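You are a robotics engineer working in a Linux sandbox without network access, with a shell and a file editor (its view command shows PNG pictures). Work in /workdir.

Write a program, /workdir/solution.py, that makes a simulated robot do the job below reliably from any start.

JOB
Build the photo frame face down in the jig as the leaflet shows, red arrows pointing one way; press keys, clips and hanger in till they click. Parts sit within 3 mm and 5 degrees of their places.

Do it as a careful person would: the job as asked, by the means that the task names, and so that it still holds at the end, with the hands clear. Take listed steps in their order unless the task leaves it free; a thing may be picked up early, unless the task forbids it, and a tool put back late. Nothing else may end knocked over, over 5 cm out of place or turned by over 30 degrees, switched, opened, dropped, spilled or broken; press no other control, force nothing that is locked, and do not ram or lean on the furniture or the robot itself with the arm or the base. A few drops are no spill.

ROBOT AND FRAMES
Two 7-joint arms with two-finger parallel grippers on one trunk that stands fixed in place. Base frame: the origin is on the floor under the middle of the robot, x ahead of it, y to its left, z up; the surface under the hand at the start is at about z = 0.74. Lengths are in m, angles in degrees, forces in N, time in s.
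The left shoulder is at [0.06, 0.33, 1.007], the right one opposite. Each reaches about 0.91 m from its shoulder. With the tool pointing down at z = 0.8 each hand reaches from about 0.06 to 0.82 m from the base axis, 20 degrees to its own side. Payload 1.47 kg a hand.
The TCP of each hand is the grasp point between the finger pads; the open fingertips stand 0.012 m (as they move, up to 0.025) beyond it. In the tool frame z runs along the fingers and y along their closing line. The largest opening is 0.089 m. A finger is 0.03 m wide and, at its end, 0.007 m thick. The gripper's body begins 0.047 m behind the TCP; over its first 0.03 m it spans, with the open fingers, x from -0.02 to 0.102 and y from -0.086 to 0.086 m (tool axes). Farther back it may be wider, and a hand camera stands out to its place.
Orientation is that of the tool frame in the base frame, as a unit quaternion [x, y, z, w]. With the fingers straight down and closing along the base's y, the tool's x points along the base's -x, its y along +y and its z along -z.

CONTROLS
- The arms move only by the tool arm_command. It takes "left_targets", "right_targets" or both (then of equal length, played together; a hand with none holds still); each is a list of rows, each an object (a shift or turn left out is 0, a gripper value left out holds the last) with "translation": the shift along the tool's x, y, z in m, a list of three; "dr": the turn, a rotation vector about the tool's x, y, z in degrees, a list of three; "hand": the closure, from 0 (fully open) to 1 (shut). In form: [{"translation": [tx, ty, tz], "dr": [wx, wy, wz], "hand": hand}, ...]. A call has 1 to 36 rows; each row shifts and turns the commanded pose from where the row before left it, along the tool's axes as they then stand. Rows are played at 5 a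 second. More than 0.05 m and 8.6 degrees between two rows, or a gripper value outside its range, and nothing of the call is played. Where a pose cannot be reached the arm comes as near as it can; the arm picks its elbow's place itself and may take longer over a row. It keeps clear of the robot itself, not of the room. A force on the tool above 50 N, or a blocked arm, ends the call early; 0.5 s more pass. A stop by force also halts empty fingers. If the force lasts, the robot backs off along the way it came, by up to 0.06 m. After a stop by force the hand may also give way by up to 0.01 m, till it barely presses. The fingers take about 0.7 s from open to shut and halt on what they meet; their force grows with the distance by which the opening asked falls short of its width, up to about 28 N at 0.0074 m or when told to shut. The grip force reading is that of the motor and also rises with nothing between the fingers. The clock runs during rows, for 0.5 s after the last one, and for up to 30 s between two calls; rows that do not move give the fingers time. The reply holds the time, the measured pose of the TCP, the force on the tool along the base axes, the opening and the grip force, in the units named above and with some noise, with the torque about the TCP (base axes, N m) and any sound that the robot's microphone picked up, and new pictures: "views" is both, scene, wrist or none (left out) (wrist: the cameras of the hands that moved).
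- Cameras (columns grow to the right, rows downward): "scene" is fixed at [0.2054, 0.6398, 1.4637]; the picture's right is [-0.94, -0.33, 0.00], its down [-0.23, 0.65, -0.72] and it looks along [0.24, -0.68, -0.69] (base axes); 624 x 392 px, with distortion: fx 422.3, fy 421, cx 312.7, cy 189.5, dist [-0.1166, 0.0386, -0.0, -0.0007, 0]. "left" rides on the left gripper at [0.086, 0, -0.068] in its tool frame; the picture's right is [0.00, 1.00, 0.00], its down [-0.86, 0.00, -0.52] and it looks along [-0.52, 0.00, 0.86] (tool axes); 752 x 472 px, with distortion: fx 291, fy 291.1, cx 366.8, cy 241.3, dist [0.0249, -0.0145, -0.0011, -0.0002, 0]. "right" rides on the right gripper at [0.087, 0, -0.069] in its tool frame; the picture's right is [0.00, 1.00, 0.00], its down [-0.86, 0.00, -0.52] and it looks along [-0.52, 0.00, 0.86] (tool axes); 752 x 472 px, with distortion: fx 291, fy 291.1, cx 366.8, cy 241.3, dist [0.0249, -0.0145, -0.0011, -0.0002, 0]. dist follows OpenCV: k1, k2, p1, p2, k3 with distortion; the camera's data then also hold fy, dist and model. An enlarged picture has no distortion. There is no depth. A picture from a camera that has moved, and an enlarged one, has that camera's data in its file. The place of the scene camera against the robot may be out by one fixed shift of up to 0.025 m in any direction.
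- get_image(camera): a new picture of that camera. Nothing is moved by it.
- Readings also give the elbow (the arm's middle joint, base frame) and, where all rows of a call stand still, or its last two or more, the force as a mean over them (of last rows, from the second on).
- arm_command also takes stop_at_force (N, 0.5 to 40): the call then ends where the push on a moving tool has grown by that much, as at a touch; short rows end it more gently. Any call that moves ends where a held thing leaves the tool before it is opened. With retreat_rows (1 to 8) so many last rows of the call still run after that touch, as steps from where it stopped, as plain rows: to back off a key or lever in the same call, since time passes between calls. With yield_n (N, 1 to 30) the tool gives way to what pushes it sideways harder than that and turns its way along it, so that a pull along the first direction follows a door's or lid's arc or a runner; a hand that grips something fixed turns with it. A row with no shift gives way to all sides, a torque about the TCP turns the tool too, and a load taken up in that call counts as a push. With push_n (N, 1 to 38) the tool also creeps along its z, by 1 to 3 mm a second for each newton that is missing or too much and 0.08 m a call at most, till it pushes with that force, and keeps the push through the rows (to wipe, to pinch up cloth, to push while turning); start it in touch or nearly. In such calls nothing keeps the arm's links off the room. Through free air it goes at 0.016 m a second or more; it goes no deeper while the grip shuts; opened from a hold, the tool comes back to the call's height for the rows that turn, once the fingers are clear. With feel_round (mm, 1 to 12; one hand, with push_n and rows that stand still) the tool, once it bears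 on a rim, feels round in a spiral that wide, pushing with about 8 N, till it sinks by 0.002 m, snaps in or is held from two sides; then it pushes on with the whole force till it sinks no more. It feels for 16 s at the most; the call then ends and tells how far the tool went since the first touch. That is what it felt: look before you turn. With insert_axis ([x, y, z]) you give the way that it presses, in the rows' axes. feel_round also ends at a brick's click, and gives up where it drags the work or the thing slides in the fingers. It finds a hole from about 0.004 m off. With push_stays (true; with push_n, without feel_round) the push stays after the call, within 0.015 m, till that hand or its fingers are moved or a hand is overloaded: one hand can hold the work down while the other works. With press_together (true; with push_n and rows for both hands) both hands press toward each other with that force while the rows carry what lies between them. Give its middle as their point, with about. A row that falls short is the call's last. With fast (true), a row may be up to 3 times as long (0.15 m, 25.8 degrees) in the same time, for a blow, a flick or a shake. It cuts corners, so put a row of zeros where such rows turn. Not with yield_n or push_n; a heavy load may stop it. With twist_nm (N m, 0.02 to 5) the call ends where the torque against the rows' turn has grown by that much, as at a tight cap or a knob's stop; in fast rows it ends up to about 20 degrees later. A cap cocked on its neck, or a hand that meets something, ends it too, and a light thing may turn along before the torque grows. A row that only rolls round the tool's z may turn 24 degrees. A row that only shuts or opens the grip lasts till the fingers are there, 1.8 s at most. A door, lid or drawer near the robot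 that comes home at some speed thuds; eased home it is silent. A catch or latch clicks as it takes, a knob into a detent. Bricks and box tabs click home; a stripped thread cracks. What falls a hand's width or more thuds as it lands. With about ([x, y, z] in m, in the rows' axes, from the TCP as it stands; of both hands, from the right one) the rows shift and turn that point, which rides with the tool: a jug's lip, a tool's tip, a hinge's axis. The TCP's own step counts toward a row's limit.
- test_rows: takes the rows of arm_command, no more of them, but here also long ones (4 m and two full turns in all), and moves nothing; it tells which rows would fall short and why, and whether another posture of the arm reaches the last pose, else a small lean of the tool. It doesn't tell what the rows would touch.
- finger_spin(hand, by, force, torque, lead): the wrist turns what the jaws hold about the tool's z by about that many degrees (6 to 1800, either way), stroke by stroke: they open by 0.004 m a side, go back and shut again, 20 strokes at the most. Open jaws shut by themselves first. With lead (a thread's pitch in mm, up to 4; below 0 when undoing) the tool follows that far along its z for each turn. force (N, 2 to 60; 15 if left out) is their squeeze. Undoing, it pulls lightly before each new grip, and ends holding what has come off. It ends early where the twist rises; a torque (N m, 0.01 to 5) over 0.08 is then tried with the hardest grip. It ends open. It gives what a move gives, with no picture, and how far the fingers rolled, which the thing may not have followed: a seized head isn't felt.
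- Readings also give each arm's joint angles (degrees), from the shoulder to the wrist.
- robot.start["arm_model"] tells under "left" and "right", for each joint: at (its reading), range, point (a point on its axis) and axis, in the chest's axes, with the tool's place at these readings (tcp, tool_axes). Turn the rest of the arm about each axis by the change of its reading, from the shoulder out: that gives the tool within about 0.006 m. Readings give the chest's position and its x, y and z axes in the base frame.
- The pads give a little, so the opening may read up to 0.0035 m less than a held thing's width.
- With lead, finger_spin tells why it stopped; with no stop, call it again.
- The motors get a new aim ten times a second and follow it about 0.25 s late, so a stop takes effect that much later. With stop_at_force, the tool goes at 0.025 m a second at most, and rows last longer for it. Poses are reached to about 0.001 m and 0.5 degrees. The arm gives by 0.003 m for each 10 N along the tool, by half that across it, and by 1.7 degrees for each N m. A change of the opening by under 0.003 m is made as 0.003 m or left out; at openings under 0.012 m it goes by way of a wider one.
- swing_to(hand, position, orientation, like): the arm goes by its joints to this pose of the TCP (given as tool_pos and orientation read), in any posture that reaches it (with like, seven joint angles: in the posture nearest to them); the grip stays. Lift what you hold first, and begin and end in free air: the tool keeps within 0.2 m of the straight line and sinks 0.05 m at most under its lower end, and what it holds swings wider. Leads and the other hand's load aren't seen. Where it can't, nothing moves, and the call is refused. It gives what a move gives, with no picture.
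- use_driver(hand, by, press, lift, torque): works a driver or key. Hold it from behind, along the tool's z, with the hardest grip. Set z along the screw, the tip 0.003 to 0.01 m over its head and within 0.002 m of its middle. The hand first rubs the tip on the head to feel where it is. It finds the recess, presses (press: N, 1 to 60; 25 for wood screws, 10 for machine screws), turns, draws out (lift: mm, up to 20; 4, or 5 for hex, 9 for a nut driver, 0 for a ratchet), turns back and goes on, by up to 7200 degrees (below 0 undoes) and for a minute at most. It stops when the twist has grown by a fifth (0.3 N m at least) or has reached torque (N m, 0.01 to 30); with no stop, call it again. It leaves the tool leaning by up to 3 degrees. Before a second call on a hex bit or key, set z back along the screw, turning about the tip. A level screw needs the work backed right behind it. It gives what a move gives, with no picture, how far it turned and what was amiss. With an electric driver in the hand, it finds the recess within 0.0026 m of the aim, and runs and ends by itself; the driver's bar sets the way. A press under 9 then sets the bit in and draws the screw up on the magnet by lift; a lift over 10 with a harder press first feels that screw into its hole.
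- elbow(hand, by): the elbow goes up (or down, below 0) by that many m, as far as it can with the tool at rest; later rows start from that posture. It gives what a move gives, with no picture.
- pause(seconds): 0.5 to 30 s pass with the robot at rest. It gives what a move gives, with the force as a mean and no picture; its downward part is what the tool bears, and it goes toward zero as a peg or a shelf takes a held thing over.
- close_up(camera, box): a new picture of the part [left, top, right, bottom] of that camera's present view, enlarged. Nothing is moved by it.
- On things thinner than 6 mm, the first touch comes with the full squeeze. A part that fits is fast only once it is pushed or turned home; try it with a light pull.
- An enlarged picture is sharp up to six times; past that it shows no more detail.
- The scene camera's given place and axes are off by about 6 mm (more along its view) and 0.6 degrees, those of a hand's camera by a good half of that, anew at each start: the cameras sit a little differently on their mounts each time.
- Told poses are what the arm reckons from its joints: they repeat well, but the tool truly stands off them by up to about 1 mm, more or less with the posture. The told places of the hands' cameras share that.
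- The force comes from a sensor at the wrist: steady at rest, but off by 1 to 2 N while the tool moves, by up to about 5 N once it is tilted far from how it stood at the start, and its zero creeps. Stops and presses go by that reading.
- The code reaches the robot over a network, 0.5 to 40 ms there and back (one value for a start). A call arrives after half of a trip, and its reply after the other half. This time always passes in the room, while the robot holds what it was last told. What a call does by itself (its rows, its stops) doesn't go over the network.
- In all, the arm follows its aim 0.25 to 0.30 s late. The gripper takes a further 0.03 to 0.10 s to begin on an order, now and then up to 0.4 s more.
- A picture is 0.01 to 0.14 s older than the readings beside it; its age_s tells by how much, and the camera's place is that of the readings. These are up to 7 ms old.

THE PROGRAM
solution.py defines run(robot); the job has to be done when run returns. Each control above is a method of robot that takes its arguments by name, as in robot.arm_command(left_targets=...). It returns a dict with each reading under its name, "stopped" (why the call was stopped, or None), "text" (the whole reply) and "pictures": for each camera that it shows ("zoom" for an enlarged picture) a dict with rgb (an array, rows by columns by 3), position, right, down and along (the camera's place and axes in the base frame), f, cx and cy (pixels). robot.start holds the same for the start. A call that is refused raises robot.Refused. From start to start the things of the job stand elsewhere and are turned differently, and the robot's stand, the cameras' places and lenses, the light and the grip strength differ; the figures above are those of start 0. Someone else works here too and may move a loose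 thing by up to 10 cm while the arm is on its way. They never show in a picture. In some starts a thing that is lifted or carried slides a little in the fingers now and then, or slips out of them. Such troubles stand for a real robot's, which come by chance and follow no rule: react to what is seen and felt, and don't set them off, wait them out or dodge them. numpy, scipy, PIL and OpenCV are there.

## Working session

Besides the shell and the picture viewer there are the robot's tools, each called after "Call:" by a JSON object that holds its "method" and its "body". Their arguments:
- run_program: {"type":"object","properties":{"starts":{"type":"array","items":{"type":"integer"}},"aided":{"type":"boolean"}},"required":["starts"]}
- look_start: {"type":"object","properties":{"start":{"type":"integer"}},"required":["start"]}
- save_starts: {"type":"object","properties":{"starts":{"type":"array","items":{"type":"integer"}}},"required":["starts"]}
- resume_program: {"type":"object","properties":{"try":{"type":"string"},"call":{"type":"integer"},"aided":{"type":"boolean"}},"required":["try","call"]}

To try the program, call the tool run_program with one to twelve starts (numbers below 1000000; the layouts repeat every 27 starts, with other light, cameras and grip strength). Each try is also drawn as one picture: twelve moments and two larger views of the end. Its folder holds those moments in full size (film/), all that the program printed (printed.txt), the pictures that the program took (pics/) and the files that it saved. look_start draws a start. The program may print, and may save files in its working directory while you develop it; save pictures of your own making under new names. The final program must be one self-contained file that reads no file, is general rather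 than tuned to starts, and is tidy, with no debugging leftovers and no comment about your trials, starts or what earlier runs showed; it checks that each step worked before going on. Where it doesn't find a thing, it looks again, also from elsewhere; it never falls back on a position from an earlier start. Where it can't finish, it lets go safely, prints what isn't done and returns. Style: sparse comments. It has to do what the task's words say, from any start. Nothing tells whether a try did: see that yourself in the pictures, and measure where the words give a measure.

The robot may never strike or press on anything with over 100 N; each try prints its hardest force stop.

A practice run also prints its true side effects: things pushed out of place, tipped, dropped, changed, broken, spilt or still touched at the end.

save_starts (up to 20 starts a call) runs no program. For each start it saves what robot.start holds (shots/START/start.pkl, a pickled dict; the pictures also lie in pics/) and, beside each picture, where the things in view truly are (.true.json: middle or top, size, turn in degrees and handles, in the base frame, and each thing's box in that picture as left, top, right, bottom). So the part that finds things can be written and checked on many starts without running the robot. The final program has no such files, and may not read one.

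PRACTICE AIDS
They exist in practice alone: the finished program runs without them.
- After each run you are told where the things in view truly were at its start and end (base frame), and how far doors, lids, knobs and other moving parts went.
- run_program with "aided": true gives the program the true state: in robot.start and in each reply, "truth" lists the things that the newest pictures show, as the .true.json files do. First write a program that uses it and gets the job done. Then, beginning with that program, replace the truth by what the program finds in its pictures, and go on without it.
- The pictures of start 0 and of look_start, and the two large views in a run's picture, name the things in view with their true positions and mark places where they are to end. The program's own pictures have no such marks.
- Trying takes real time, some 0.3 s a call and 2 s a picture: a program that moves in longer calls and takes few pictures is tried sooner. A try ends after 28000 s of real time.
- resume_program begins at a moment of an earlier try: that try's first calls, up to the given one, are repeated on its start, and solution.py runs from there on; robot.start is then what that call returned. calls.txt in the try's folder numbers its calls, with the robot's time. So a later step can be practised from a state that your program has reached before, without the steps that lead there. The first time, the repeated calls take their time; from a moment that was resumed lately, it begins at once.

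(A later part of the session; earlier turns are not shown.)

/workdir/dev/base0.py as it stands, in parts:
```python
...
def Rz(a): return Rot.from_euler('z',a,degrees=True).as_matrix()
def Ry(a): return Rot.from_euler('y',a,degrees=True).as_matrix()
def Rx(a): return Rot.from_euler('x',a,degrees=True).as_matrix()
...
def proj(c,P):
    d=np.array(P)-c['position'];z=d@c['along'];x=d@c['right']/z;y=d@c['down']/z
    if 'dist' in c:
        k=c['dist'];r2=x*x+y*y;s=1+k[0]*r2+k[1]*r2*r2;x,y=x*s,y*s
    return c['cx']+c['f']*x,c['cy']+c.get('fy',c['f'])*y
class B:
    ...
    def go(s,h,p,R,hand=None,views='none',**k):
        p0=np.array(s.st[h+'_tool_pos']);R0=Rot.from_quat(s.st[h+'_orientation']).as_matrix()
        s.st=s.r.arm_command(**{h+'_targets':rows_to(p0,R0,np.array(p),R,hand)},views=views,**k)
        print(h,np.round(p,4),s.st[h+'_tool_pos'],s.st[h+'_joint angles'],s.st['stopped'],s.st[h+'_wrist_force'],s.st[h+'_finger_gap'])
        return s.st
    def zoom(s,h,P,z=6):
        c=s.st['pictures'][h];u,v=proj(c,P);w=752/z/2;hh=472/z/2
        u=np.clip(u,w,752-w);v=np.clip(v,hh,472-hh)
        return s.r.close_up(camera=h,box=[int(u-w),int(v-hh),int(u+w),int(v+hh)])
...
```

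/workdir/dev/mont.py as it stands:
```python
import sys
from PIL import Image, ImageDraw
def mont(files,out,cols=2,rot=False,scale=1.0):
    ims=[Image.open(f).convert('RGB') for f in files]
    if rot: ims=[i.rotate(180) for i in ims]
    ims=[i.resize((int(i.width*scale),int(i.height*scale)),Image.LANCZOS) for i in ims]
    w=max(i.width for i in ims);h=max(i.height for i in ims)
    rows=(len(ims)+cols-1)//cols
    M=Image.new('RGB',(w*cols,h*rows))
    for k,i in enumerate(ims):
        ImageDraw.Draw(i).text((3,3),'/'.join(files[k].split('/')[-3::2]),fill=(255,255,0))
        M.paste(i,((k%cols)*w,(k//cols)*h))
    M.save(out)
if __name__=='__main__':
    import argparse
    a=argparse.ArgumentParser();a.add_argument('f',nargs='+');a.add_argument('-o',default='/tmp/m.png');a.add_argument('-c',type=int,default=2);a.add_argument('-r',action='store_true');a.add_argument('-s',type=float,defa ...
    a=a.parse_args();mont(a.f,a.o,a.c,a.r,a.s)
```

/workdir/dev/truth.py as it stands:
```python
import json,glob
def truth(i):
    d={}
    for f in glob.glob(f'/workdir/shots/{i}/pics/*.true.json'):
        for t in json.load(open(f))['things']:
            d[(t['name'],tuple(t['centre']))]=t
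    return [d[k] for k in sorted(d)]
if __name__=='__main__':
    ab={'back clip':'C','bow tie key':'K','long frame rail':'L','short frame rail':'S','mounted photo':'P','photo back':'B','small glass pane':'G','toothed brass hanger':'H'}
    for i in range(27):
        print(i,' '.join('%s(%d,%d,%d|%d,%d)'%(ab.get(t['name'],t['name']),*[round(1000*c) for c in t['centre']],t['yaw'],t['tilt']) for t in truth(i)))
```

View /tmp/b.png

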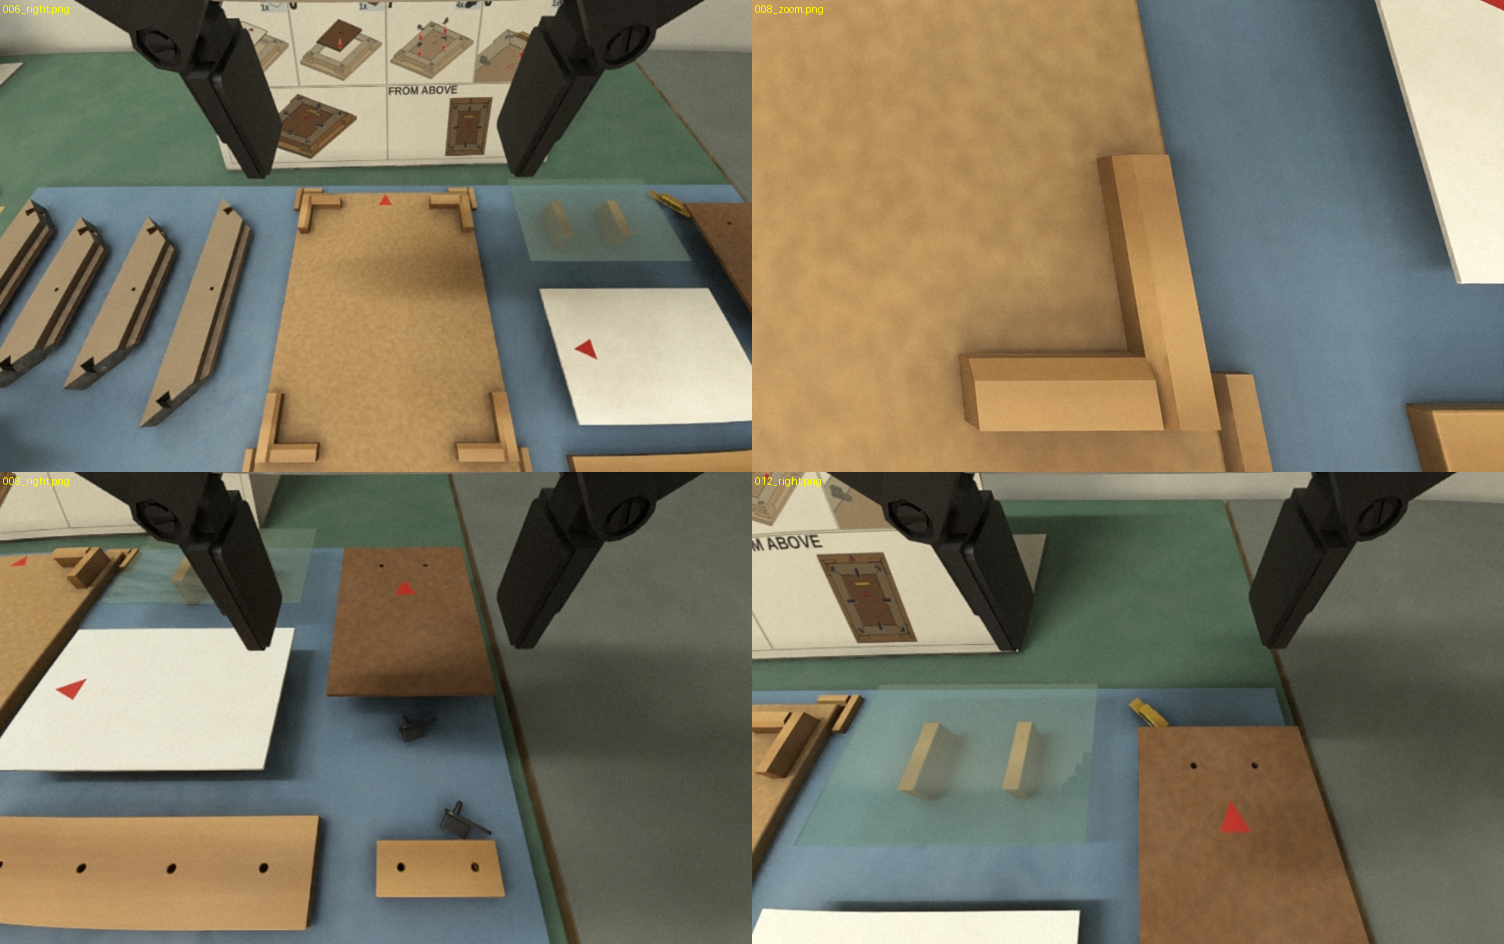

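View /tmp/c.png

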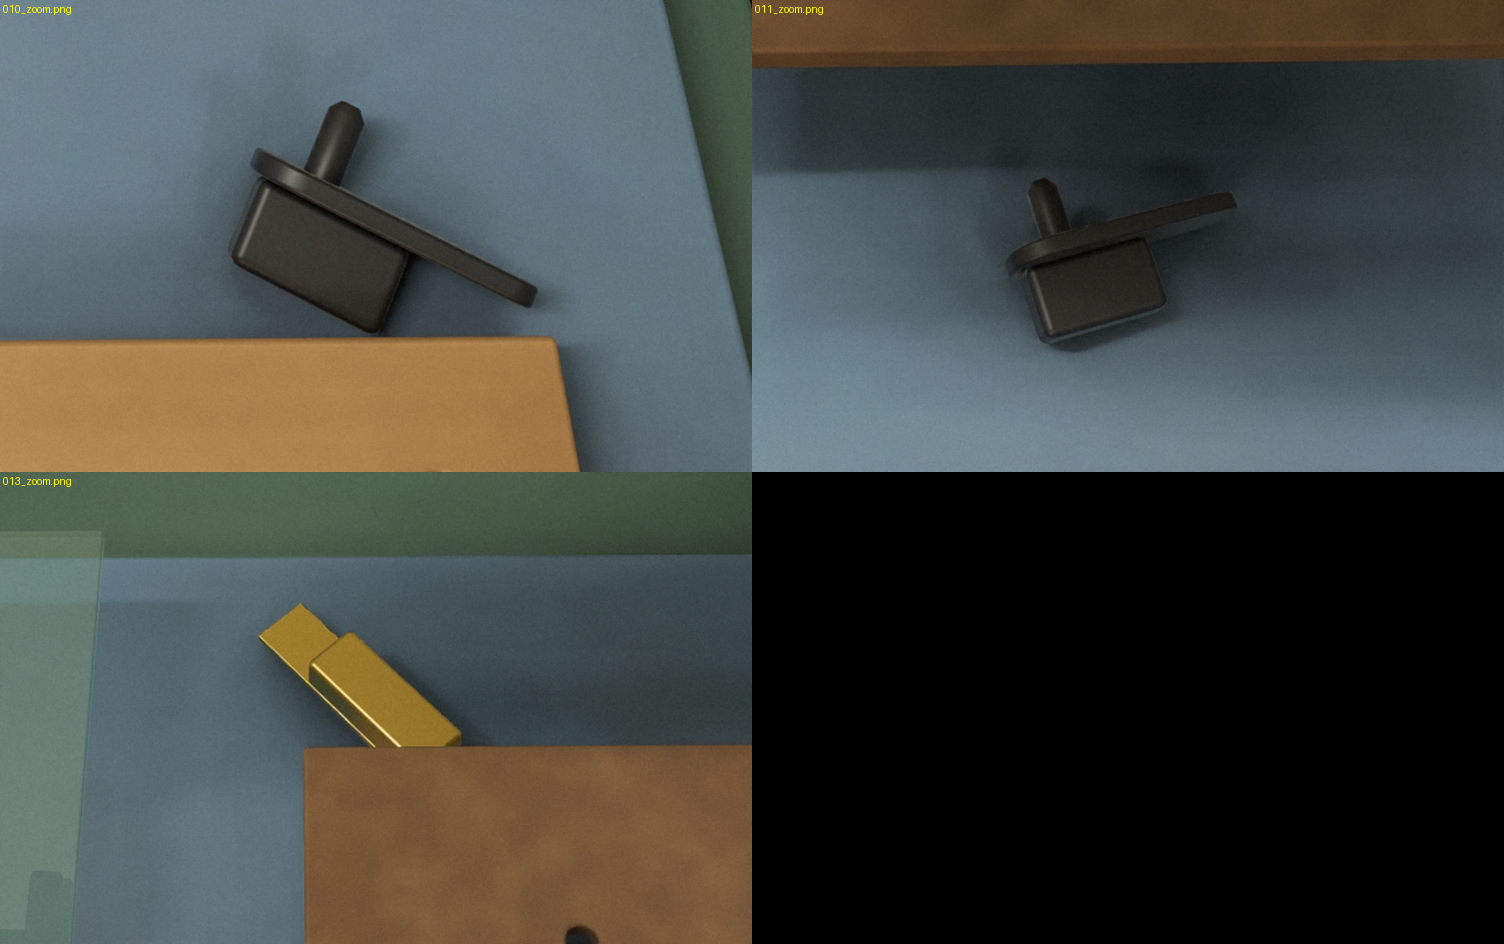

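```bash
cd /workdir
cat > dev/ortho.py <<'E'
import numpy as np, cv2, pickle, sys
sys.path.insert(0,'/workdir/dev')
from truth import truth
def proj(c,P):
    d=P-c['position'];z=d@c['along'];x=d@c['right']/z;y=d@c['down']/z
    if 'dist' in c:
        k=c['dist'];r2=x*x+y*y;s=1+k[0]*r2+k[1]*r2*r2;x,y=x*s+2*k[2]*x*y+k[3]*(r2+2*x*x),y*s+k[2]*(r2+2*y*y)+2*k[3]*x*y
    return c['cx']+c['f']*x,c['cy']+c.get('fy',c['f'])*y
if __name__=='__main__':
    ims=[]
    for i in map(int,sys.argv[1:]):
        s=pickle.load(open(f'/workdir/shots/{i}/start.pkl','rb'))
        P=[t for t in truth(i) if t['name']=='mounted photo'][0]['centre'];J=np.array(P[:2])+[.045,.215]
        print(i,J.round(3),s['left_tool_pos'],s['right_tool_pos'],s['left_orientation'],s['chest position'],s['pictures']['left']['f'],s['pictures']['left']['rgb'].shape,s['pictures']['scene']['position'])
        X,Y=np.meshgrid(J[0]+.25-np.arange(240)*.0024,J[1]+.65-np.arange(500)*.0024,indexing='ij')
        G=np.dstack([X,Y,np.full_like(X,.755)]);o=[]
        for h in('left','right'):
            u,v=proj(s['pictures'][h],G);o.append(cv2.remap(s['pictures'][h]['rgb'],u.astype('f4'),v.astype('f4'),cv2.INTER_LINEAR))
        m=(Y>(s['left_tool_pos'][1]+s['right_tool_pos'][1])/2)[...,None];im=np.where(m,o[0],o[1]).copy()
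        cv2.putText(im,str(i),(5,20),0,.7,(255,255,0),2);ims.append(im)
    while len(ims)%3: ims.append(ims[0]*0)
    cv2.imwrite('/tmp/m.png',np.vstack([np.hstack(ims[k:k+3]) for k in range(0,len(ims),3)])[...,::-1])
E
python3 dev/ortho.py 1 2 3 4 5 6 8 9 16 17 19 20 21 22 26
```

```text
1 [ 0.495 -0.032] [0.4729, 0.1305, 1.022] [0.4639, -0.2164, 1.0073] [0.0, 1.0, 0.0, 0.0] [0.0, 0.0001, 1.0071] 291.0 (472, 752, 3) [ 0.0373 -0.0745  1.8328]
2 [ 0.445 -0.082] [0.4626, 0.2035, 1.0568] [0.4181, -0.1982, 1.0422] [0.0, 1.0, 0.0, 0.0] [-0.0001, 0.0001, 1.007] 291.0 (472, 752, 3) [ 0.1351 -0.0435  1.8642]
3 [ 0.595 -0.032] [0.3728, 0.1197, 1.0918] [0.3982, -0.2357, 1.0705] [0.0, 1.0, 0.0, 0.0] [-0.0001, 0.0, 1.0069] 291.0 (472, 752, 3) [0.1338 0.7893 1.8399]
4 [0.645 0.018] [0.4447, 0.1313, 1.0596] [0.4216, -0.1893, 1.0424] [-0.001, 1.0, 0.0, 0.001] [-0.0, 0.0, 1.0071] 291.0 (472, 752, 3) [0.3185 0.6977 1.5277]
5 [0.595 0.068] [0.4271, 0.1763, 1.0471] [0.3546, -0.1651, 1.0949] [0.0, 1.0, -0.001, 0.0] [-0.0001, 0.0002, 1.007] 291.0 (472, 752, 3) [0.4204 1.138  1.5475]
6 [ 0.445 -0.132] [0.3909, 0.0334, 1.055] [0.4212, -0.3666, 1.0944] [0.0, 1.0, 0.0, 0.002] [0.0001, 0.0001, 1.0069] 291.0 (472, 752, 3) [ 0.1775 -1.1549  1.6508]
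8 [ 0.445 -0.132] [0.39, 0.0371, 1.0947] [0.398, -0.3428, 1.0949] [0.0, 1.0, 0.001, -0.001] [-0.0002, 0.0, 1.0071] 291.0 (472, 752, 3) [-1.7000e-03 -7.8900e-02  2.1505e+00]
9 [ 0.595 -0.082] [0.4937, 0.1037, 1.0298] [0.473, -0.436, 1.0458] [-0.001, 1.0, 0.0, 0.001] [-0.0001, 0.0001, 1.0073] 291.0 (472, 752, 3) [ 0.3353 -0.061   1.8608]
16 [ 0.595 -0.032] [0.415, 0.2056, 1.0791] [0.4288, -0.1743, 1.0433] [0.0, 1.0, 0.001, 0.002] [0.0001, -0.0001, 1.0071] 291.0 (472, 752, 3) [0.0095 0.6869 1.3681]
17 [ 0.445 -0.032] [0.4447, 0.1277, 1.0077] [0.4742, -0.3317, 0.9877] [-0.001, 1.0, 0.0, -0.001] [0.0001, 0.0001, 1.0069] 291.0 (472, 752, 3) [0.1245 0.7795 1.361 ]
19 [0.645 0.018] [0.4426, 0.1372, 1.042] [0.5523, -0.2461, 0.9993] [-0.001, 1.0, -0.001, 0.001] [0.0002, 0.0, 1.007] 291.0 (472, 752, 3) [0.1529 0.6889 1.408 ]
20 [ 0.395 -0.032] [0.4798, 0.0992, 0.9873] [0.5497, -0.3299, 0.9662] [0.0, 1.0, 0.0, 0.0] [0.0, -0.0002, 1.0069] 291.0 (472, 752, 3) [-0.0803 -0.1494  1.8003]
21 [ 0.495 -0.032] [0.4398, 0.1442, 1.0483] [0.4156, -0.2039, 1.0228] [-0.001, 1.0, 0.0, 0.0] [-0.0001, -0.0001, 1.0069] 291.0 (472, 752, 3) [0.1071 0.7467 1.3658]
22 [0.645 0.018] [0.4273, 0.1768, 1.0381] [0.4514, -0.1026, 0.9895] [0.0, 1.0, 0.0, 0.001] [0.0, 0.0001, 1.0071] 291.0 (472, 752, 3) [0.3954 0.8003 1.4416]
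26 [ 0.545 -0.082] [0.4455, 0.1261, 1.0581] [0.4213, -0.2784, 1.0184] [-0.001, 1.0, 0.0, 0.001] [-0.0, -0.0001, 1.007] 291.0 (472, 752, 3) [0.2923 0.7191 1.4459]
```

View /tmp/m.png

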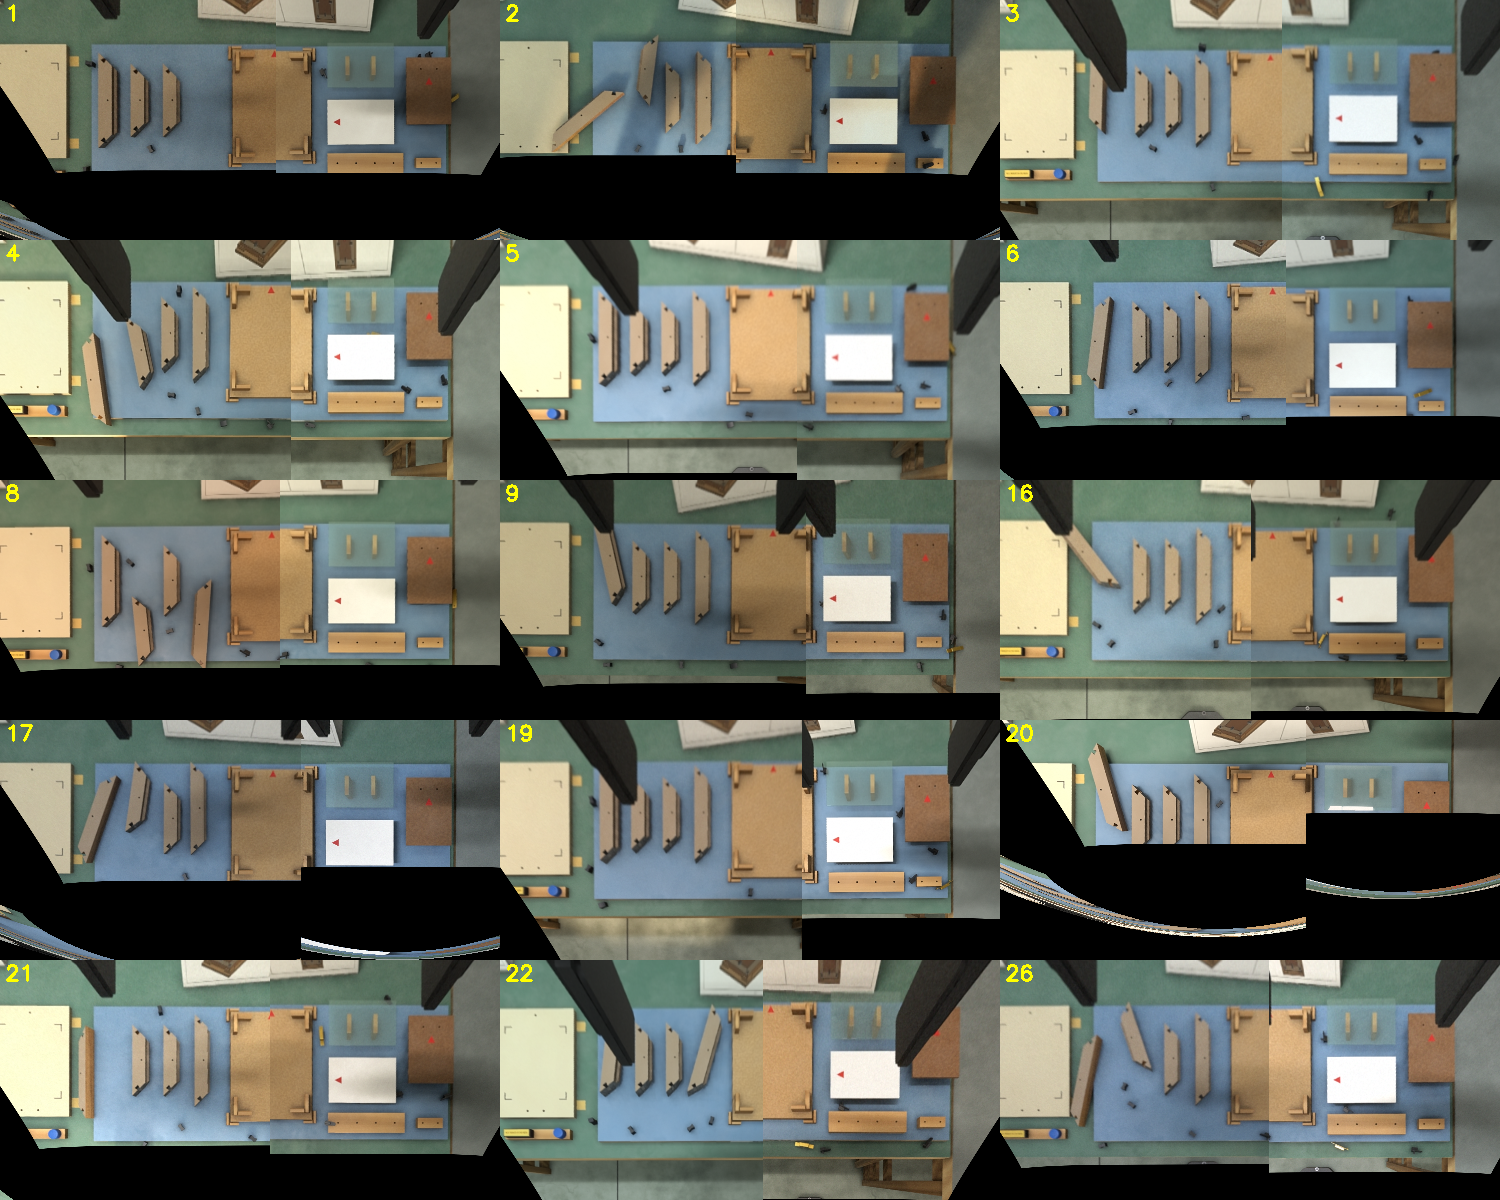

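```bash
cd /workdir
cat dev/base0.py > solution.py; cat >> solution.py <<'E'
def run(robot):
    b=B(robot)
    # pictures of the left gripper from the right camera
    b.go('right',[0.45,-0.15,1.05],Rz(90)@Ry(-45)@D)
    for yaw,hand in ((0,0.0),(90,0.0),(90,1.0),(45,0.8)):
        b.go('left',[0.45,0.08,0.92],Rz(-yaw)@D,hand=hand)
        robot.pause(seconds=1)
        b.st=robot.pause(seconds=0.5)
        r=robot.get_image(camera='right');b.st['pictures']=r['pictures']
        z=b.zoom('right',[0.45,0.08,0.93],4)
        pickle.dump((b.st,z),open(f'g{yaw}_{hand}.pkl','wb'))
    print(r.keys(),r['text'])
    b.go('right',[0.40,-0.33,1.05],D)
    b.go('left',[0.41,0.16,0.85],D,hand=1)
    for name,R in [('0',D)]+[('y%d'%a,Ry(a)@D) for a in (5,10,20,30,45)]+[('x%d'%a,Rx(a)@D) for a in (-10,-20,-35,-50)]:
        tip=np.array([0.41,0.16,0.775]);p=tip-R[:,2]*0.024
        b.go('left',p+[0,0,0.02],R);b.go('left',p,R)
        rows=[{'translation':list(R.T@[0,0,-0.001])}]*32
        st=robot.arm_command(left_targets=rows,stop_at_force=3)
        if name=='0': print(st['text'])
        st2=robot.pause(seconds=0.5);b.st=st2
        print('TOUCH',name,st['left_tool_pos'],st2['left_tool_pos'],st2['left_orientation'],st2['left_wrist_force'],st2['left_wrist_torque'],st2['left_finger_gap'])
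        b.go('left',p+[0,0,0.02],R)
E
```

```text
(no output)
```

Call:
{"method": "run_program", "body": {"starts": [27], "aided": true}}

```text
start 27: the program ran to its end; ended at 118 s after 73 calls; force stops 0; side effects: none; picture: runs/006_start27/film.png
truly, at the start (base frame, m): short frame rail middle [0.555, 0.155, 0.759], turned 0.0 degrees; long frame rail middle [0.555, 0.083, 0.759], turned 0.0 degrees; short frame rail middle [0.555, 0.227, 0.759], turned 0.0 degrees; long frame rail middle [0.555, 0.299, 0.759], turned 0.0 degrees; small glass pane middle [0.63, -0.297, 0.775], turned 0.0 degrees; mounted photo middle [0.5, -0.297, 0.775], turned 0.0 degrees; photo back middle [0.57, -0.452, 0.776], turned -90.0 degrees; bow tie key middle [0.511, 0.342, 0.755], turned -149.0 degrees; back clip middle [0.334, 0.028, 0.745], turned 136.0 degrees; bow tie key middle [0.377, 0.052, 0.755], turned 134.0 degrees; back clip middle [0.334, -0.396, 0.745], turned -170.0 degrees; bow tie key middle [0.379, 0.261, 0.755], turned -180.0 degrees; back clip middle [0.426, -0.48, 0.754], turned 168.0 degrees; bow tie key middle [0.407, 0.323, 0.755], turned -90.0 degrees; back clip middle [0.485, -0.458, 0.754], turned -148.0 degrees; toothed brass hanger middle [0.663, -0.413, 0.754], turned 42.0 degrees
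truly, at the end (base frame, m): short frame rail middle [0.555, 0.155, 0.759], turned 0.0 degrees; long frame rail middle [0.555, 0.083, 0.759], turned 0.0 degrees; short frame rail middle [0.555, 0.227, 0.759], turned 0.0 degrees; long frame rail middle [0.555, 0.299, 0.759], turned 0.0 degrees; small glass pane middle [0.63, -0.297, 0.775], turned 0.0 degrees; mounted photo middle [0.5, -0.297, 0.775], turned 0.0 degrees; photo back middle [0.57, -0.452, 0.776], turned -90.0 degrees; bow tie key middle [0.511, 0.342, 0.755], turned -149.0 degrees; back clip middle [0.334, 0.028, 0.745], turned 136.0 degrees; bow tie key middle [0.377, 0.052, 0.755], turned 134.0 degrees; back clip middle [0.334, -0.396, 0.745], turned -170.0 degrees; bow tie key middle [0.379, 0.261, 0.755], turned -180.0 degrees; back clip middle [0.426, -0.48, 0.754], turned 168.0 degrees; bow tie key middle [0.407, 0.323, 0.755], turned -90.0 degrees; back clip middle [0.485, -0.458, 0.754], turned -148.0 degrees; toothed brass hanger middle [0.663, -0.413, 0.754], turned 42.0 degrees
 95.0, 93.3, -54.2, 118.0, -112.4] None [0.2, 1.0, 1.2] 0.0
left [0.427 0.16  0.792] [0.4272, 0.1598, 0.791] [-37.6, 96.7, 93.0, 93.3, -55.9, 116.6, -113.8] None [-0.1, 1.0, 1.2] 0.0
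TOUCH y45 [0.4277, 0.1602, 0.7767] [0.4277, 0.1603, 0.7767] [0.001, 0.923, 0.0, -0.384] [-0.3, 1.2, 1.4] [-0.12, -0.19, 0.11] 0.0
left [0.427 0.16  0.812] [0.4263, 0.1603, 0.8119] [-38.2, 95.5, 94.8, 94.2, -54.2, 117.2, -112.3] None [-0.5, 1.2, 1.0] 0.0
left [0.41   0.1642 0.8186] [0.4108, 0.1641, 0.819] [-66.9, 96.3, 99.0, 140.8, -84.0, 91.3, -106.1] None [0.4, 1.1, -0.2] 0.0
left [0.41   0.1642 0.7986] [0.4098, 0.1639, 0.7985] [-68.1, 96.9, 95.4, 142.0, -87.5, 89.2, -106.1] None [0.2, 0.1, -0.1] 0.0
TOUCH x-10 [0.4097, 0.1647, 0.7738] [0.4097, 0.1647, 0.7738] [-0.002, 0.996, -0.086, 0.003] [0.1, 0.3, 0.0] [-0.04, 0.02, 0.0] 0.0
left [0.41   0.1642 0.8186] [0.4103, 0.1642, 0.8189] [-67.5, 96.4, 98.9, 141.2, -84.1, 90.7, -106.5] None [0.1, 0.7, 0.0] 0.0
left [0.41   0.1682 0.8176] [0.4098, 0.1682, 0.8174] [-76.2, 99.1, 95.2, 144.0, -83.3, 82.1, -112.6] None [-0.1, 0.5, -0.2] 0.0
left [0.41   0.1682 0.7976] [0.4103, 0.1682, 0.7978] [-76.9, 97.8, 91.4, 144.2, -85.5, 78.9, -113.4] None [-0.1, 0.6, -0.3] 0.0
TOUCH x-20 [0.4101, 0.1681, 0.7734] [0.4102, 0.1681, 0.7734] [0.001, 0.985, -0.173, -0.002] [-0.2, 0.5, 0.0] [-0.08, -0.03, 0.02] 0.0
left [0.41   0.1682 0.8176] [0.4091, 0.1676, 0.8178] [-76.9, 96.6, 94.6, 144.7, -82.8, 79.2, -112.2] None [0.0, 0.2, -0.5] 0.0
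left [0.41   0.1738 0.8147] [0.4101, 0.1733, 0.8142] [-88.0, 100.3, 86.8, 146.4, -79.2, 67.4, -124.9] None [-0.3, 0.4, -0.4] 0.0
left [0.41   0.1738 0.7947] [0.4106, 0.174, 0.7949] [-88.2, 96.9, 82.6, 146.4, -80.3, 62.3, -125.8] None [-0.2, 0.5, -0.5] 0.0
TOUCH x-35 [0.4105, 0.1745, 0.7716] [0.4105, 0.1745, 0.7716] [-0.002, 0.954, -0.3, 0.001] [-0.2, 0.5, -0.3] [-0.11, -0.02, 0.02] 0.0
left [0.41   0.1738 0.8147] [0.4097, 0.1747, 0.8149] [-88.0, 95.1, 86.2, 146.8, -76.5, 62.8, -125.8] None [-0.2, 0.6, -0.7] 0.0
left [0.41   0.1784 0.8104] [0.4104, 0.1781, 0.8097] [-96.1, 99.6, 77.0, 146.7, -69.9, 53.9, -140.0] None [-0.3, 0.6, -0.8] 0.0
left [0.41   0.1784 0.7904] [0.4095, 0.1787, 0.7905] [-96.3, 100.1, 73.6, 145.9, -71.7, 52.7, -142.4] None [-0.4, 0.5, -0.8] 0.0
TOUCH x-50 [0.4103, 0.1792, 0.7693] [0.4103, 0.1792, 0.7693] [0.003, 0.905, -0.425, 0.001] [-0.4, 0.5, -0.6] [-0.15, -0.02, 0.04] 0.0
left [0.41   0.1784 0.8104] [0.4089, 0.1786, 0.8105] [-96.0, 98.0, 77.1, 147.3, -69.6, 52.9, -140.0] None [-0.2, 0.6, -0.7] 0.0
```

```bash
cd /workdir/runs/006_start27; ls . pics | tr '\n' ' '; head -42 printed.txt | cut -c1-220| grep -v '^right_\|^chest'; grep TOUCH printed.txt; Z=($(ls pics/*zoom.png)); R=($(ls pics/*right.png)); python3 /workdir/dev/mont.py ${R[1]} ${R[2]} ${R[3]} ${Z[2]} -r -o /tmp/b.png
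```

```text
.: calls.txt film film.png g0_0.0.pkl g45_0.8.pkl g90_0.0.pkl g90_1.0.pkl pics printed.txt solution.py  pics: 000_left.json 000_left.png 000_right.json 000_right.png 000_scene.json 000_scene.png 006_right.json 006_right.png 007_zoom.json 007_zoom.png 012_right.json 012_right.png 013_zoom.json 013_zoom.png 018_right.json 018_right.png 019_zoom.json 019_zoom.png 024_right.json 024_right.png 025_zoom.json 025_zoom.png right [ 0.45 -0.15  1.05] [0.4523, -0.1793, 1.0382] [126.6, -115.6, -41.9, 129.0, -75.7, 107.1, -175.4] None [-0.4, 0.1, 0.0] 0.0887
left [0.45 0.08 0.92] [0.4508, 0.0805, 0.9209] [28.4, 1.8, 4.2, 122.7, -0.1, 55.5, -147.3] None [0.1, 0.0, 0.4] 0.0887
left [0.45 0.08 0.92] [0.4504, 0.0803, 0.9198] [-27.6, 103.4, 123.0, 115.8, -88.7, 125.2, -175.4] None [-0.2, -0.2, -0.1] 0.0887
left [0.45 0.08 0.92] [0.4503, 0.0803, 0.9198] [-27.6, 103.2, 122.9, 115.7, -88.7, 125.2, -175.3] None [-0.1, -0.1, 0.0] 0.0
left [0.45 0.08 0.92] [0.4495, 0.0803, 0.9202] [-29.8, 99.7, 120.3, 115.6, -85.7, 121.4, -140.4] None [0.1, -0.3, 0.4] 0.0181
dict_keys(['stopped', 'text', 'taken', 'truth', 'pictures']) taken
right [ 0.4  -0.33  1.05] [0.4005, -0.3309, 1.0498] [105.3, -82.6, -45.7, 121.5, -56.0, 121.8, -120.1] None [-0.5, -0.3, 0.2] 0.0887
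left [0.41 0.16 0.85] [0.409, 0.1598, 0.85] [-55.0, 98.8, 107.8, 135.8, -83.0, 108.4, -99.5] None [0.1, 0.2, -0.1] 0.0
left [0.41  0.16  0.819] [0.4108, 0.1611, 0.8186] [-57.2, 96.8, 101.9, 137.1, -86.0, 103.3, -100.4] None [-0.3, 0.3, 0.1] 0.0
left [0.41  0.16  0.799] [0.4098, 0.1587, 0.7994] [-57.7, 97.4, 98.7, 137.8, -88.6, 101.5, -100.4] None [0.0, 0.1, 0.0] 0.0
time: 34.8
left_tool_pos: [0.4101, 0.1594, 0.7733]
left_orientation: [0.001, 1.0, 0.001, 0.0]
left_wrist_force: [0.0, 0.1, 0.3]
left_wrist_torque: [-0.01, 0.01, 0.01]
left_finger_gap: 0.0
left_grasp_force: 23.0
left_joint angles: [-58.7, 98.9, 94.6, 138.4, -92.6, 99.8, -101.0]
left_elbow: [0.2552, 0.5511, 0.966]
left joints allow a turn about the tool's z of: [70.0, -270.0]
stopped in row 29 (left hand): the force on the tool changed by as much as was asked; the commanded pose now lies on the row's line, as far along as the tool got
TOUCH 0 [0.4101, 0.1594, 0.7733] [0.4101, 0.1594, 0.7733] [0.001, 1.0, 0.001, 0.0] [-0.1, 0.1, 0.2] [-0.01, 0.01, 0.01] 0.0
left [0.41  0.16  0.819] [0.4094, 0.1597, 0.8192] [-57.3, 96.6, 101.9, 137.4, -85.8, 103.0, -100.2] None [0.0, 0.2, -0.1] 0.0
left [0.4121 0.16   0.8189] [0.4118, 0.1595, 0.8191] [-55.4, 96.6, 101.8, 132.7, -81.7, 104.0, -101.9] None [0.3, 0.6, 0.7] 0.0
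left [0.4121 0.16   0.7989] [0.4129, 0.161, 0.798] [-56.4, 97.9, 98.8, 133.4, -84.6, 102.8, -102.1] None [0.2, 0.2, 0.1] 0.0
TOUCH y5 [0.4134, 0.1604, 0.7746] [0.4135, 0.1604, 0.7746] [-0.003, 0.999, 0.002, -0.043] [0.0, 0.1, 0.5] [-0.02, 0.0, 0.0] 0.0
left [0.4121 0.16   0.8189] [0.4116, 0.1605, 0.8188] [-55.8, 96.1, 101.6, 132.9, -81.4, 103.5, -102.1] None [0.1, -0.1, 0.3] 0.0
left [0.4142 0.16   0.8186] [0.4141, 0.1594, 0.8189] [-53.4, 95.7, 101.3, 128.1, -77.4, 104.9, -103.2] None [0.0, 0.4, 0.4] 0.0
left [0.4142 0.16   0.7986] [0.414, 0.1609, 0.7978] [-54.4, 96.5, 98.2, 128.9, -79.9, 103.1, -103.8] None [0.2, 0.2, 0.4] 0.0
TOUCH y10 [0.4146, 0.1605, 0.7755] [0.4147, 0.1605, 0.7755] [-0.001, 0.996, 0.003, -0.086] [-0.2, 0.4, 0.6] [-0.05, -0.03, 0.01] 0.0
left [0.4142 0.16   0.8186] [0.4142, 0.1601, 0.8188] [-53.7, 95.4, 101.1, 128.2, -77.3, 104.4, -103.4] None [0.0, 0.3, 0.2] 0.0
left [0.4182 0.16   0.8176] [0.4183, 0.1604, 0.8173] [-49.4, 94.9, 99.8, 118.7, -70.1, 107.5, -106.5] None [0.1, 0.5, 0.9] 0.0
TOUCH 0 [0.4101, 0.1594, 0.7733] [0.4101, 0.1594, 0.7733] [0.001, 1.0, 0.001, 0.0] [-0.1, 0.1, 0.2] [-0.01, 0.01, 0.01] 0.0
TOUCH y5 [0.4134, 0.1604, 0.7746] [0.4135, 0.1604, 0.7746] [-0.003, 0.999, 0.002, -0.043] [0.0, 0.1, 0.5] [-0.02, 0.0, 0.0] 0.0
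TOUCH y10 [0.4146, 0.1605, 0.7755] [0.4147, 0.1605, 0.7755] [-0.001, 0.996, 0.003, -0.086] [-0.2, 0.4, 0.6] [-0.05, -0.03, 0.01] 0.0
TOUCH y20 [0.4178, 0.1603, 0.777] [0.4179, 0.1604, 0.777] [-0.001, 0.985, 0.001, -0.174] [0.1, 0.5, 1.0] [-0.08, -0.05, 0.03] 0.0
TOUCH y30 [0.4219, 0.1605, 0.7775] [0.4219, 0.1605, 0.7775] [0.003, 0.966, 0.002, -0.258] [0.1, 0.8, 1.2] [-0.11, -0.08, 0.06] 0.0
TOUCH y45 [0.4277, 0.1602, 0.7767] [0.4277, 0.1603, 0.7767] [0.001, 0.923, 0.0, -0.384] [-0.3, 1.2, 1.4] [-0.12, -0.19, 0.11] 0.0
TOUCH x-10 [0.4097, 0.1647, 0.7738] [0.4097, 0.1647, 0.7738] [-0.002, 0.996, -0.086, 0.003] [0.1, 0.3, 0.0] [-0.04, 0.02, 0.0] 0.0
TOUCH x-20 [0.4101, 0.1681, 0.7734] [0.4102, 0.1681, 0.7734] [0.001, 0.985, -0.173, -0.002] [-0.2, 0.5, 0.0] [-0.08, -0.03, 0.02] 0.0
TOUCH x-35 [0.4105, 0.1745, 0.7716] [0.4105, 0.1745, 0.7716] [-0.002, 0.954, -0.3, 0.001] [-0.2, 0.5, -0.3] [-0.11, -0.02, 0.02] 0.0
TOUCH x-50 [0.4103, 0.1792, 0.7693] [0.4103, 0.1792, 0.7693] [0.003, 0.905, -0.425, 0.001] [-0.4, 0.5, -0.6] [-0.15, -0.02, 0.04] 0.0
```

View /tmp/b.png

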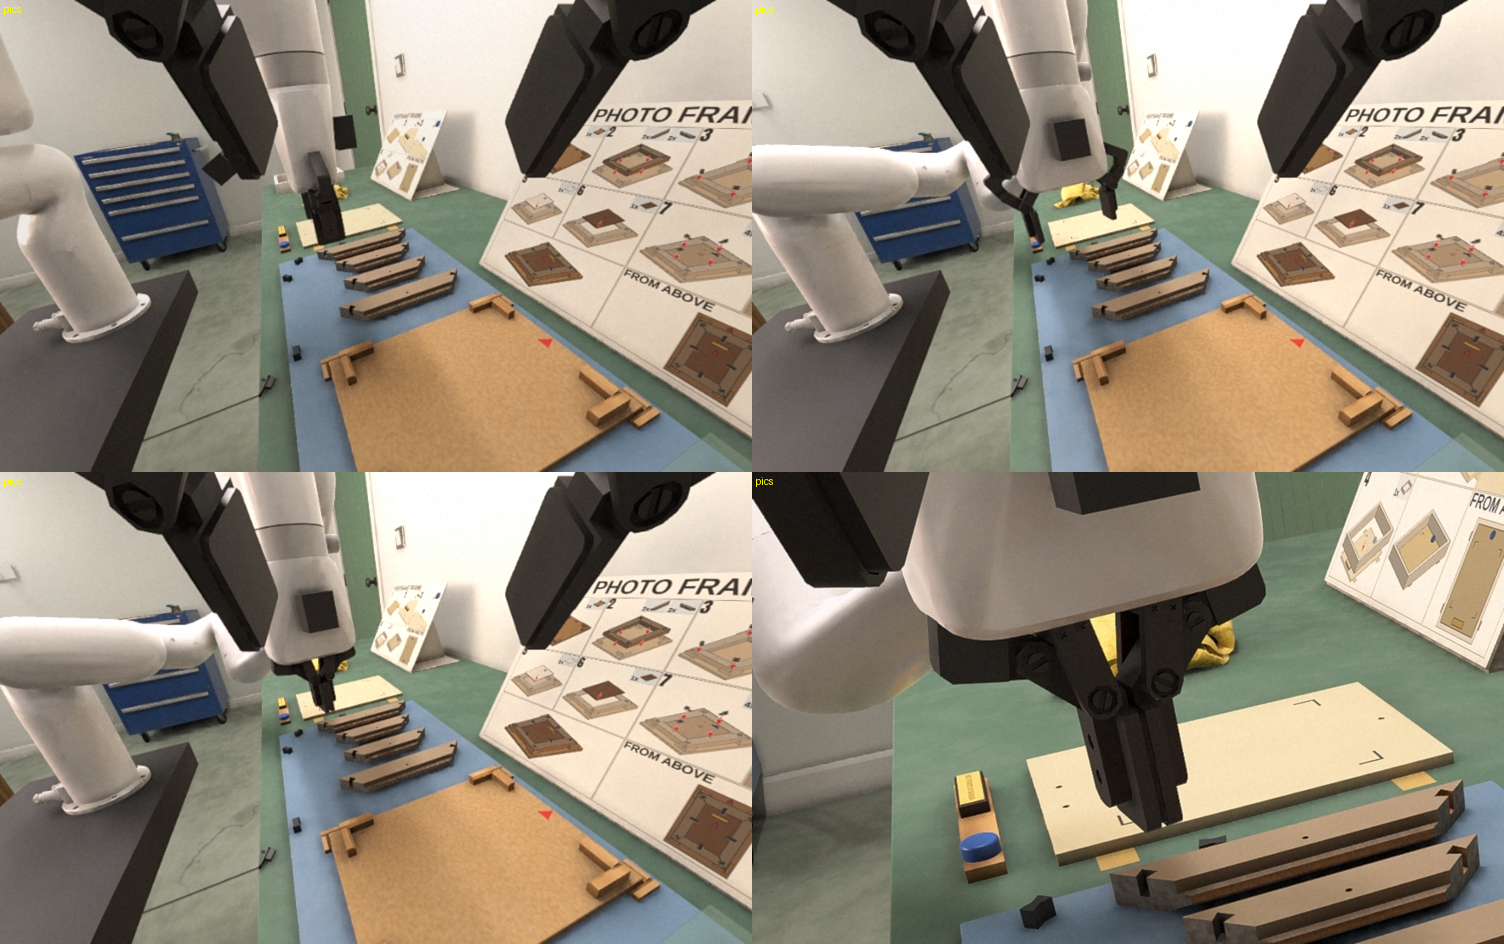

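```bash
cd /workdir; mkdir -p src
cat > src/a_base.py <<'E'
"""Builds the photo frame in its jig: rails, keys, glass, photo, back, clips, hanger."""
import itertools

import cv2
import numpy as np
from scipy import ndimage
from scipy.optimize import least_squares
from scipy.spatial import ConvexHull
from scipy.spatial.transform import Rotation

MM = 0.001
EX, EY, EZ = np.eye(3)


class Failed(Exception):
    """A step did not work; the caller may look again and retry."""


# ---------------------------------------------------------------- geometry

def unit(v):
    v = np.asarray(v, float)
    return v / (np.linalg.norm(v, axis=-1, keepdims=True) + 1e-12)


def norm(v):
    return np.linalg.norm(v, axis=-1)


def expm(v):
    return cv2.Rodrigues(np.array(v, float))[0]


def logm(R):
    return Rotation.from_matrix(R[:3, :3]).as_rotvec()


def turn(axis, degrees):
    return expm(unit(axis) * np.radians(degrees))


def pose(R=None, p=(0, 0, 0)):
    T = np.eye(4)
    if R is not None:
        T[:3, :3] = R
    T[:3, 3] = p
    return T


def inv(T):
    return pose(T[:3, :3].T, -T[:3, :3].T @ T[:3, 3])


def apply(T, P):
    return np.asarray(P, float) @ T[:3, :3].T + T[:3, 3]


def shifted(T, d):
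    return pose(T[:3, :3], T[:3, 3] + d)


def raised(T, dz):
    return shifted(T, EZ * dz)


def backed(T, d):
    return shifted(T, -T[:3, 2] * d)


def turned(T, R, about):
    return pose(R @ T[:3, :3], about + R @ (T[:3, 3] - about))


def axes(y, z):
    z = unit(z)
    x = unit(np.cross(y, z))
    return np.column_stack([x, np.cross(z, x), z])


def angle(A, B):
    return np.degrees(np.arccos(np.clip((np.sum(A[:3, :3] * B[:3, :3]) - 1) / 2, -1, 1)))


def heading(v):
    return np.degrees(np.arctan2(v[1], v[0]))


def wrap(degrees):
    return (degrees + 180) % 360 - 180


def between(A, B, s):
    R = A[:3, :3] @ expm(s * logm(A[:3, :3].T @ B[:3, :3]))
    return pose(R, A[:3, 3] + s * (B[:3, 3] - A[:3, 3]))


def downward(camera_side):
    """Fingers straight down, the camera toward the given heading."""
    return turn(EZ, camera_side) @ np.diag([1.0, -1.0, -1.0])
E
cat > dev/e1.py <<'E'
import pickle
class Arm0:
    def __init__(s,robot,name):
        s.robot=robot;s.name=name;s.read(robot.start);s.cmd=s.T.copy()
    def read(s,r):
        n=s.name;s.r=r
        s.T=pose(Rotation.from_quat(r[n+'_orientation']).as_matrix(),r[n+'_tool_pos']);s.q=np.array(r[n+'_joint angles']);s.gap=r[n+'_finger_gap']
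    def go(s,T,hand=None,still=0,step=0.045,**k):
        n=int(max(1,np.ceil(max(norm(T[:3,3]-s.cmd[:3,3])/step,angle(T,s.cmd)/8))))
        rows=[];A=s.cmd
        for i in range(n):
            B=between(s.cmd,T,(i+1)/n);d=inv(A)@B;A=B
            rows.append({'translation':d[:3,3].tolist(),'dr':np.degrees(logm(d)).tolist()})
            if hand is not None: rows[-1]['hand']=hand
        rows+=[{}]*still
        s.read(s.robot.arm_command(**{s.name+'_targets':rows},**k));s.cmd=T
        LOG.append((s.name,T,s.T,s.q))
        return s.err()
    def err(s): return np.round((s.T[:3,3]-s.cmd[:3,3])*1000,1),np.round(np.degrees(logm(s.T[:3,:3]@s.cmd[:3,:3].T)),2)
    def zoom(s,P,z=6,tag=''):
        c=s.robot.start['pictures'][s.name];T0=pose(Rotation.from_quat(s.robot.start[s.name+'_orientation']).as_matrix(),s.robot.start[s.name+'_tool_pos'])
        C=s.T@inv(T0)@pose(np.column_stack([c['right'],c['down'],c['along']]),c['position'])
        d=apply(inv(C),P);u=c['cx']+c['f']*d[0]/d[2];v=c['cy']+c['f']*d[1]/d[2];w=376/z;h=236/z
        u=np.clip(u,w,752-w);v=np.clip(v,h,472-h)
        r=s.robot.close_up(camera=s.name,box=[int(u-w),int(v-h),int(u+w),int(v+h)])
        PICS.append(dict(arm=s.name,T=s.T,gap=s.gap,q=s.q,pic=r['pictures']['zoom'],tag=tag,P=np.array(P)))
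    def look(s,P,dist,side,lean=0,aim=(-0.4,0,0.917),roll=0):
        R=downward(side)@turn(EY,lean)@turn(EX,roll)
        return s.go(pose(R,np.array(P)-R@(unit(aim)*dist+[0.086,0,-0.068])))
LOG=[];PICS=[]
E
cat > dev/e2.py <<'E'
def run(robot):
    L=Arm0(robot,'left');R=Arm0(robot,'right')
    T=pose(downward(180),[0.5,0.1,0.9])
    print(L.go(T))
    print('zero',L.go(T),L.go(T,still=5))
    for ax in (EX,EY,EZ):
        o=[]
        for d in (0.3,0.3,0.3,0.3,0.3,-0.3,-0.3,-0.3,-0.3,-0.3,-0.3,5,-5,30,-30):
            T=shifted(T,ax*d*MM);o.append(L.go(T)[0])
        print(np.array(o).T)
    for A,sides in ((L,(180,-120,-60,0,60,120)),(R,(180,120,60,0,-60,-120))):
        P=np.array([0.665,-0.082,0.759])
        A.go(pose(downward(180),[0.5,0.0 if A is L else -0.2,0.92]))
        for hand in (0,0.5,0.8,0.93,1,0):
            A.go(A.cmd,hand=hand,still=3)
            g=A.gap;tip=.012+np.sqrt(.055**2-(g/2-.009)**2)-.042039
            for sg in ((-1,1) if g>0.03 else (0,)): A.zoom(apply(A.T,[0,sg*g/2,tip-0.008]),6,'finger')
        if A is R: sides=(180,-160,-180,180)
        for side in sides[:3]:
            print(A.look(P,0.17,side),A.q);A.zoom(P,6,'arrow')
        A.go(pose(downward(180),[0.42,0.25 if A is L else -0.3,1.0]))
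    pickle.dump((LOG,PICS),open('d.pkl','wb'))
E
cat > dev/build.py <<'E'
import sys,glob
s='\n\n'.join(open(f).read() for f in sorted(glob.glob('/workdir/src/*.py')))
for e in sys.argv[1:]: s+='\n\n'+open(f'/workdir/dev/{e}.py').read()
compile(s,'solution.py','exec')
open('/workdir/solution.py','w').write(s)
open('/workdir/dev/lib.py','w').write('\n\n'.join(open(f).read() for f in sorted(glob.glob('/workdir/src/*.py'))))
E
python3 dev/build.py e1 e2
```

```text
(no output)
```

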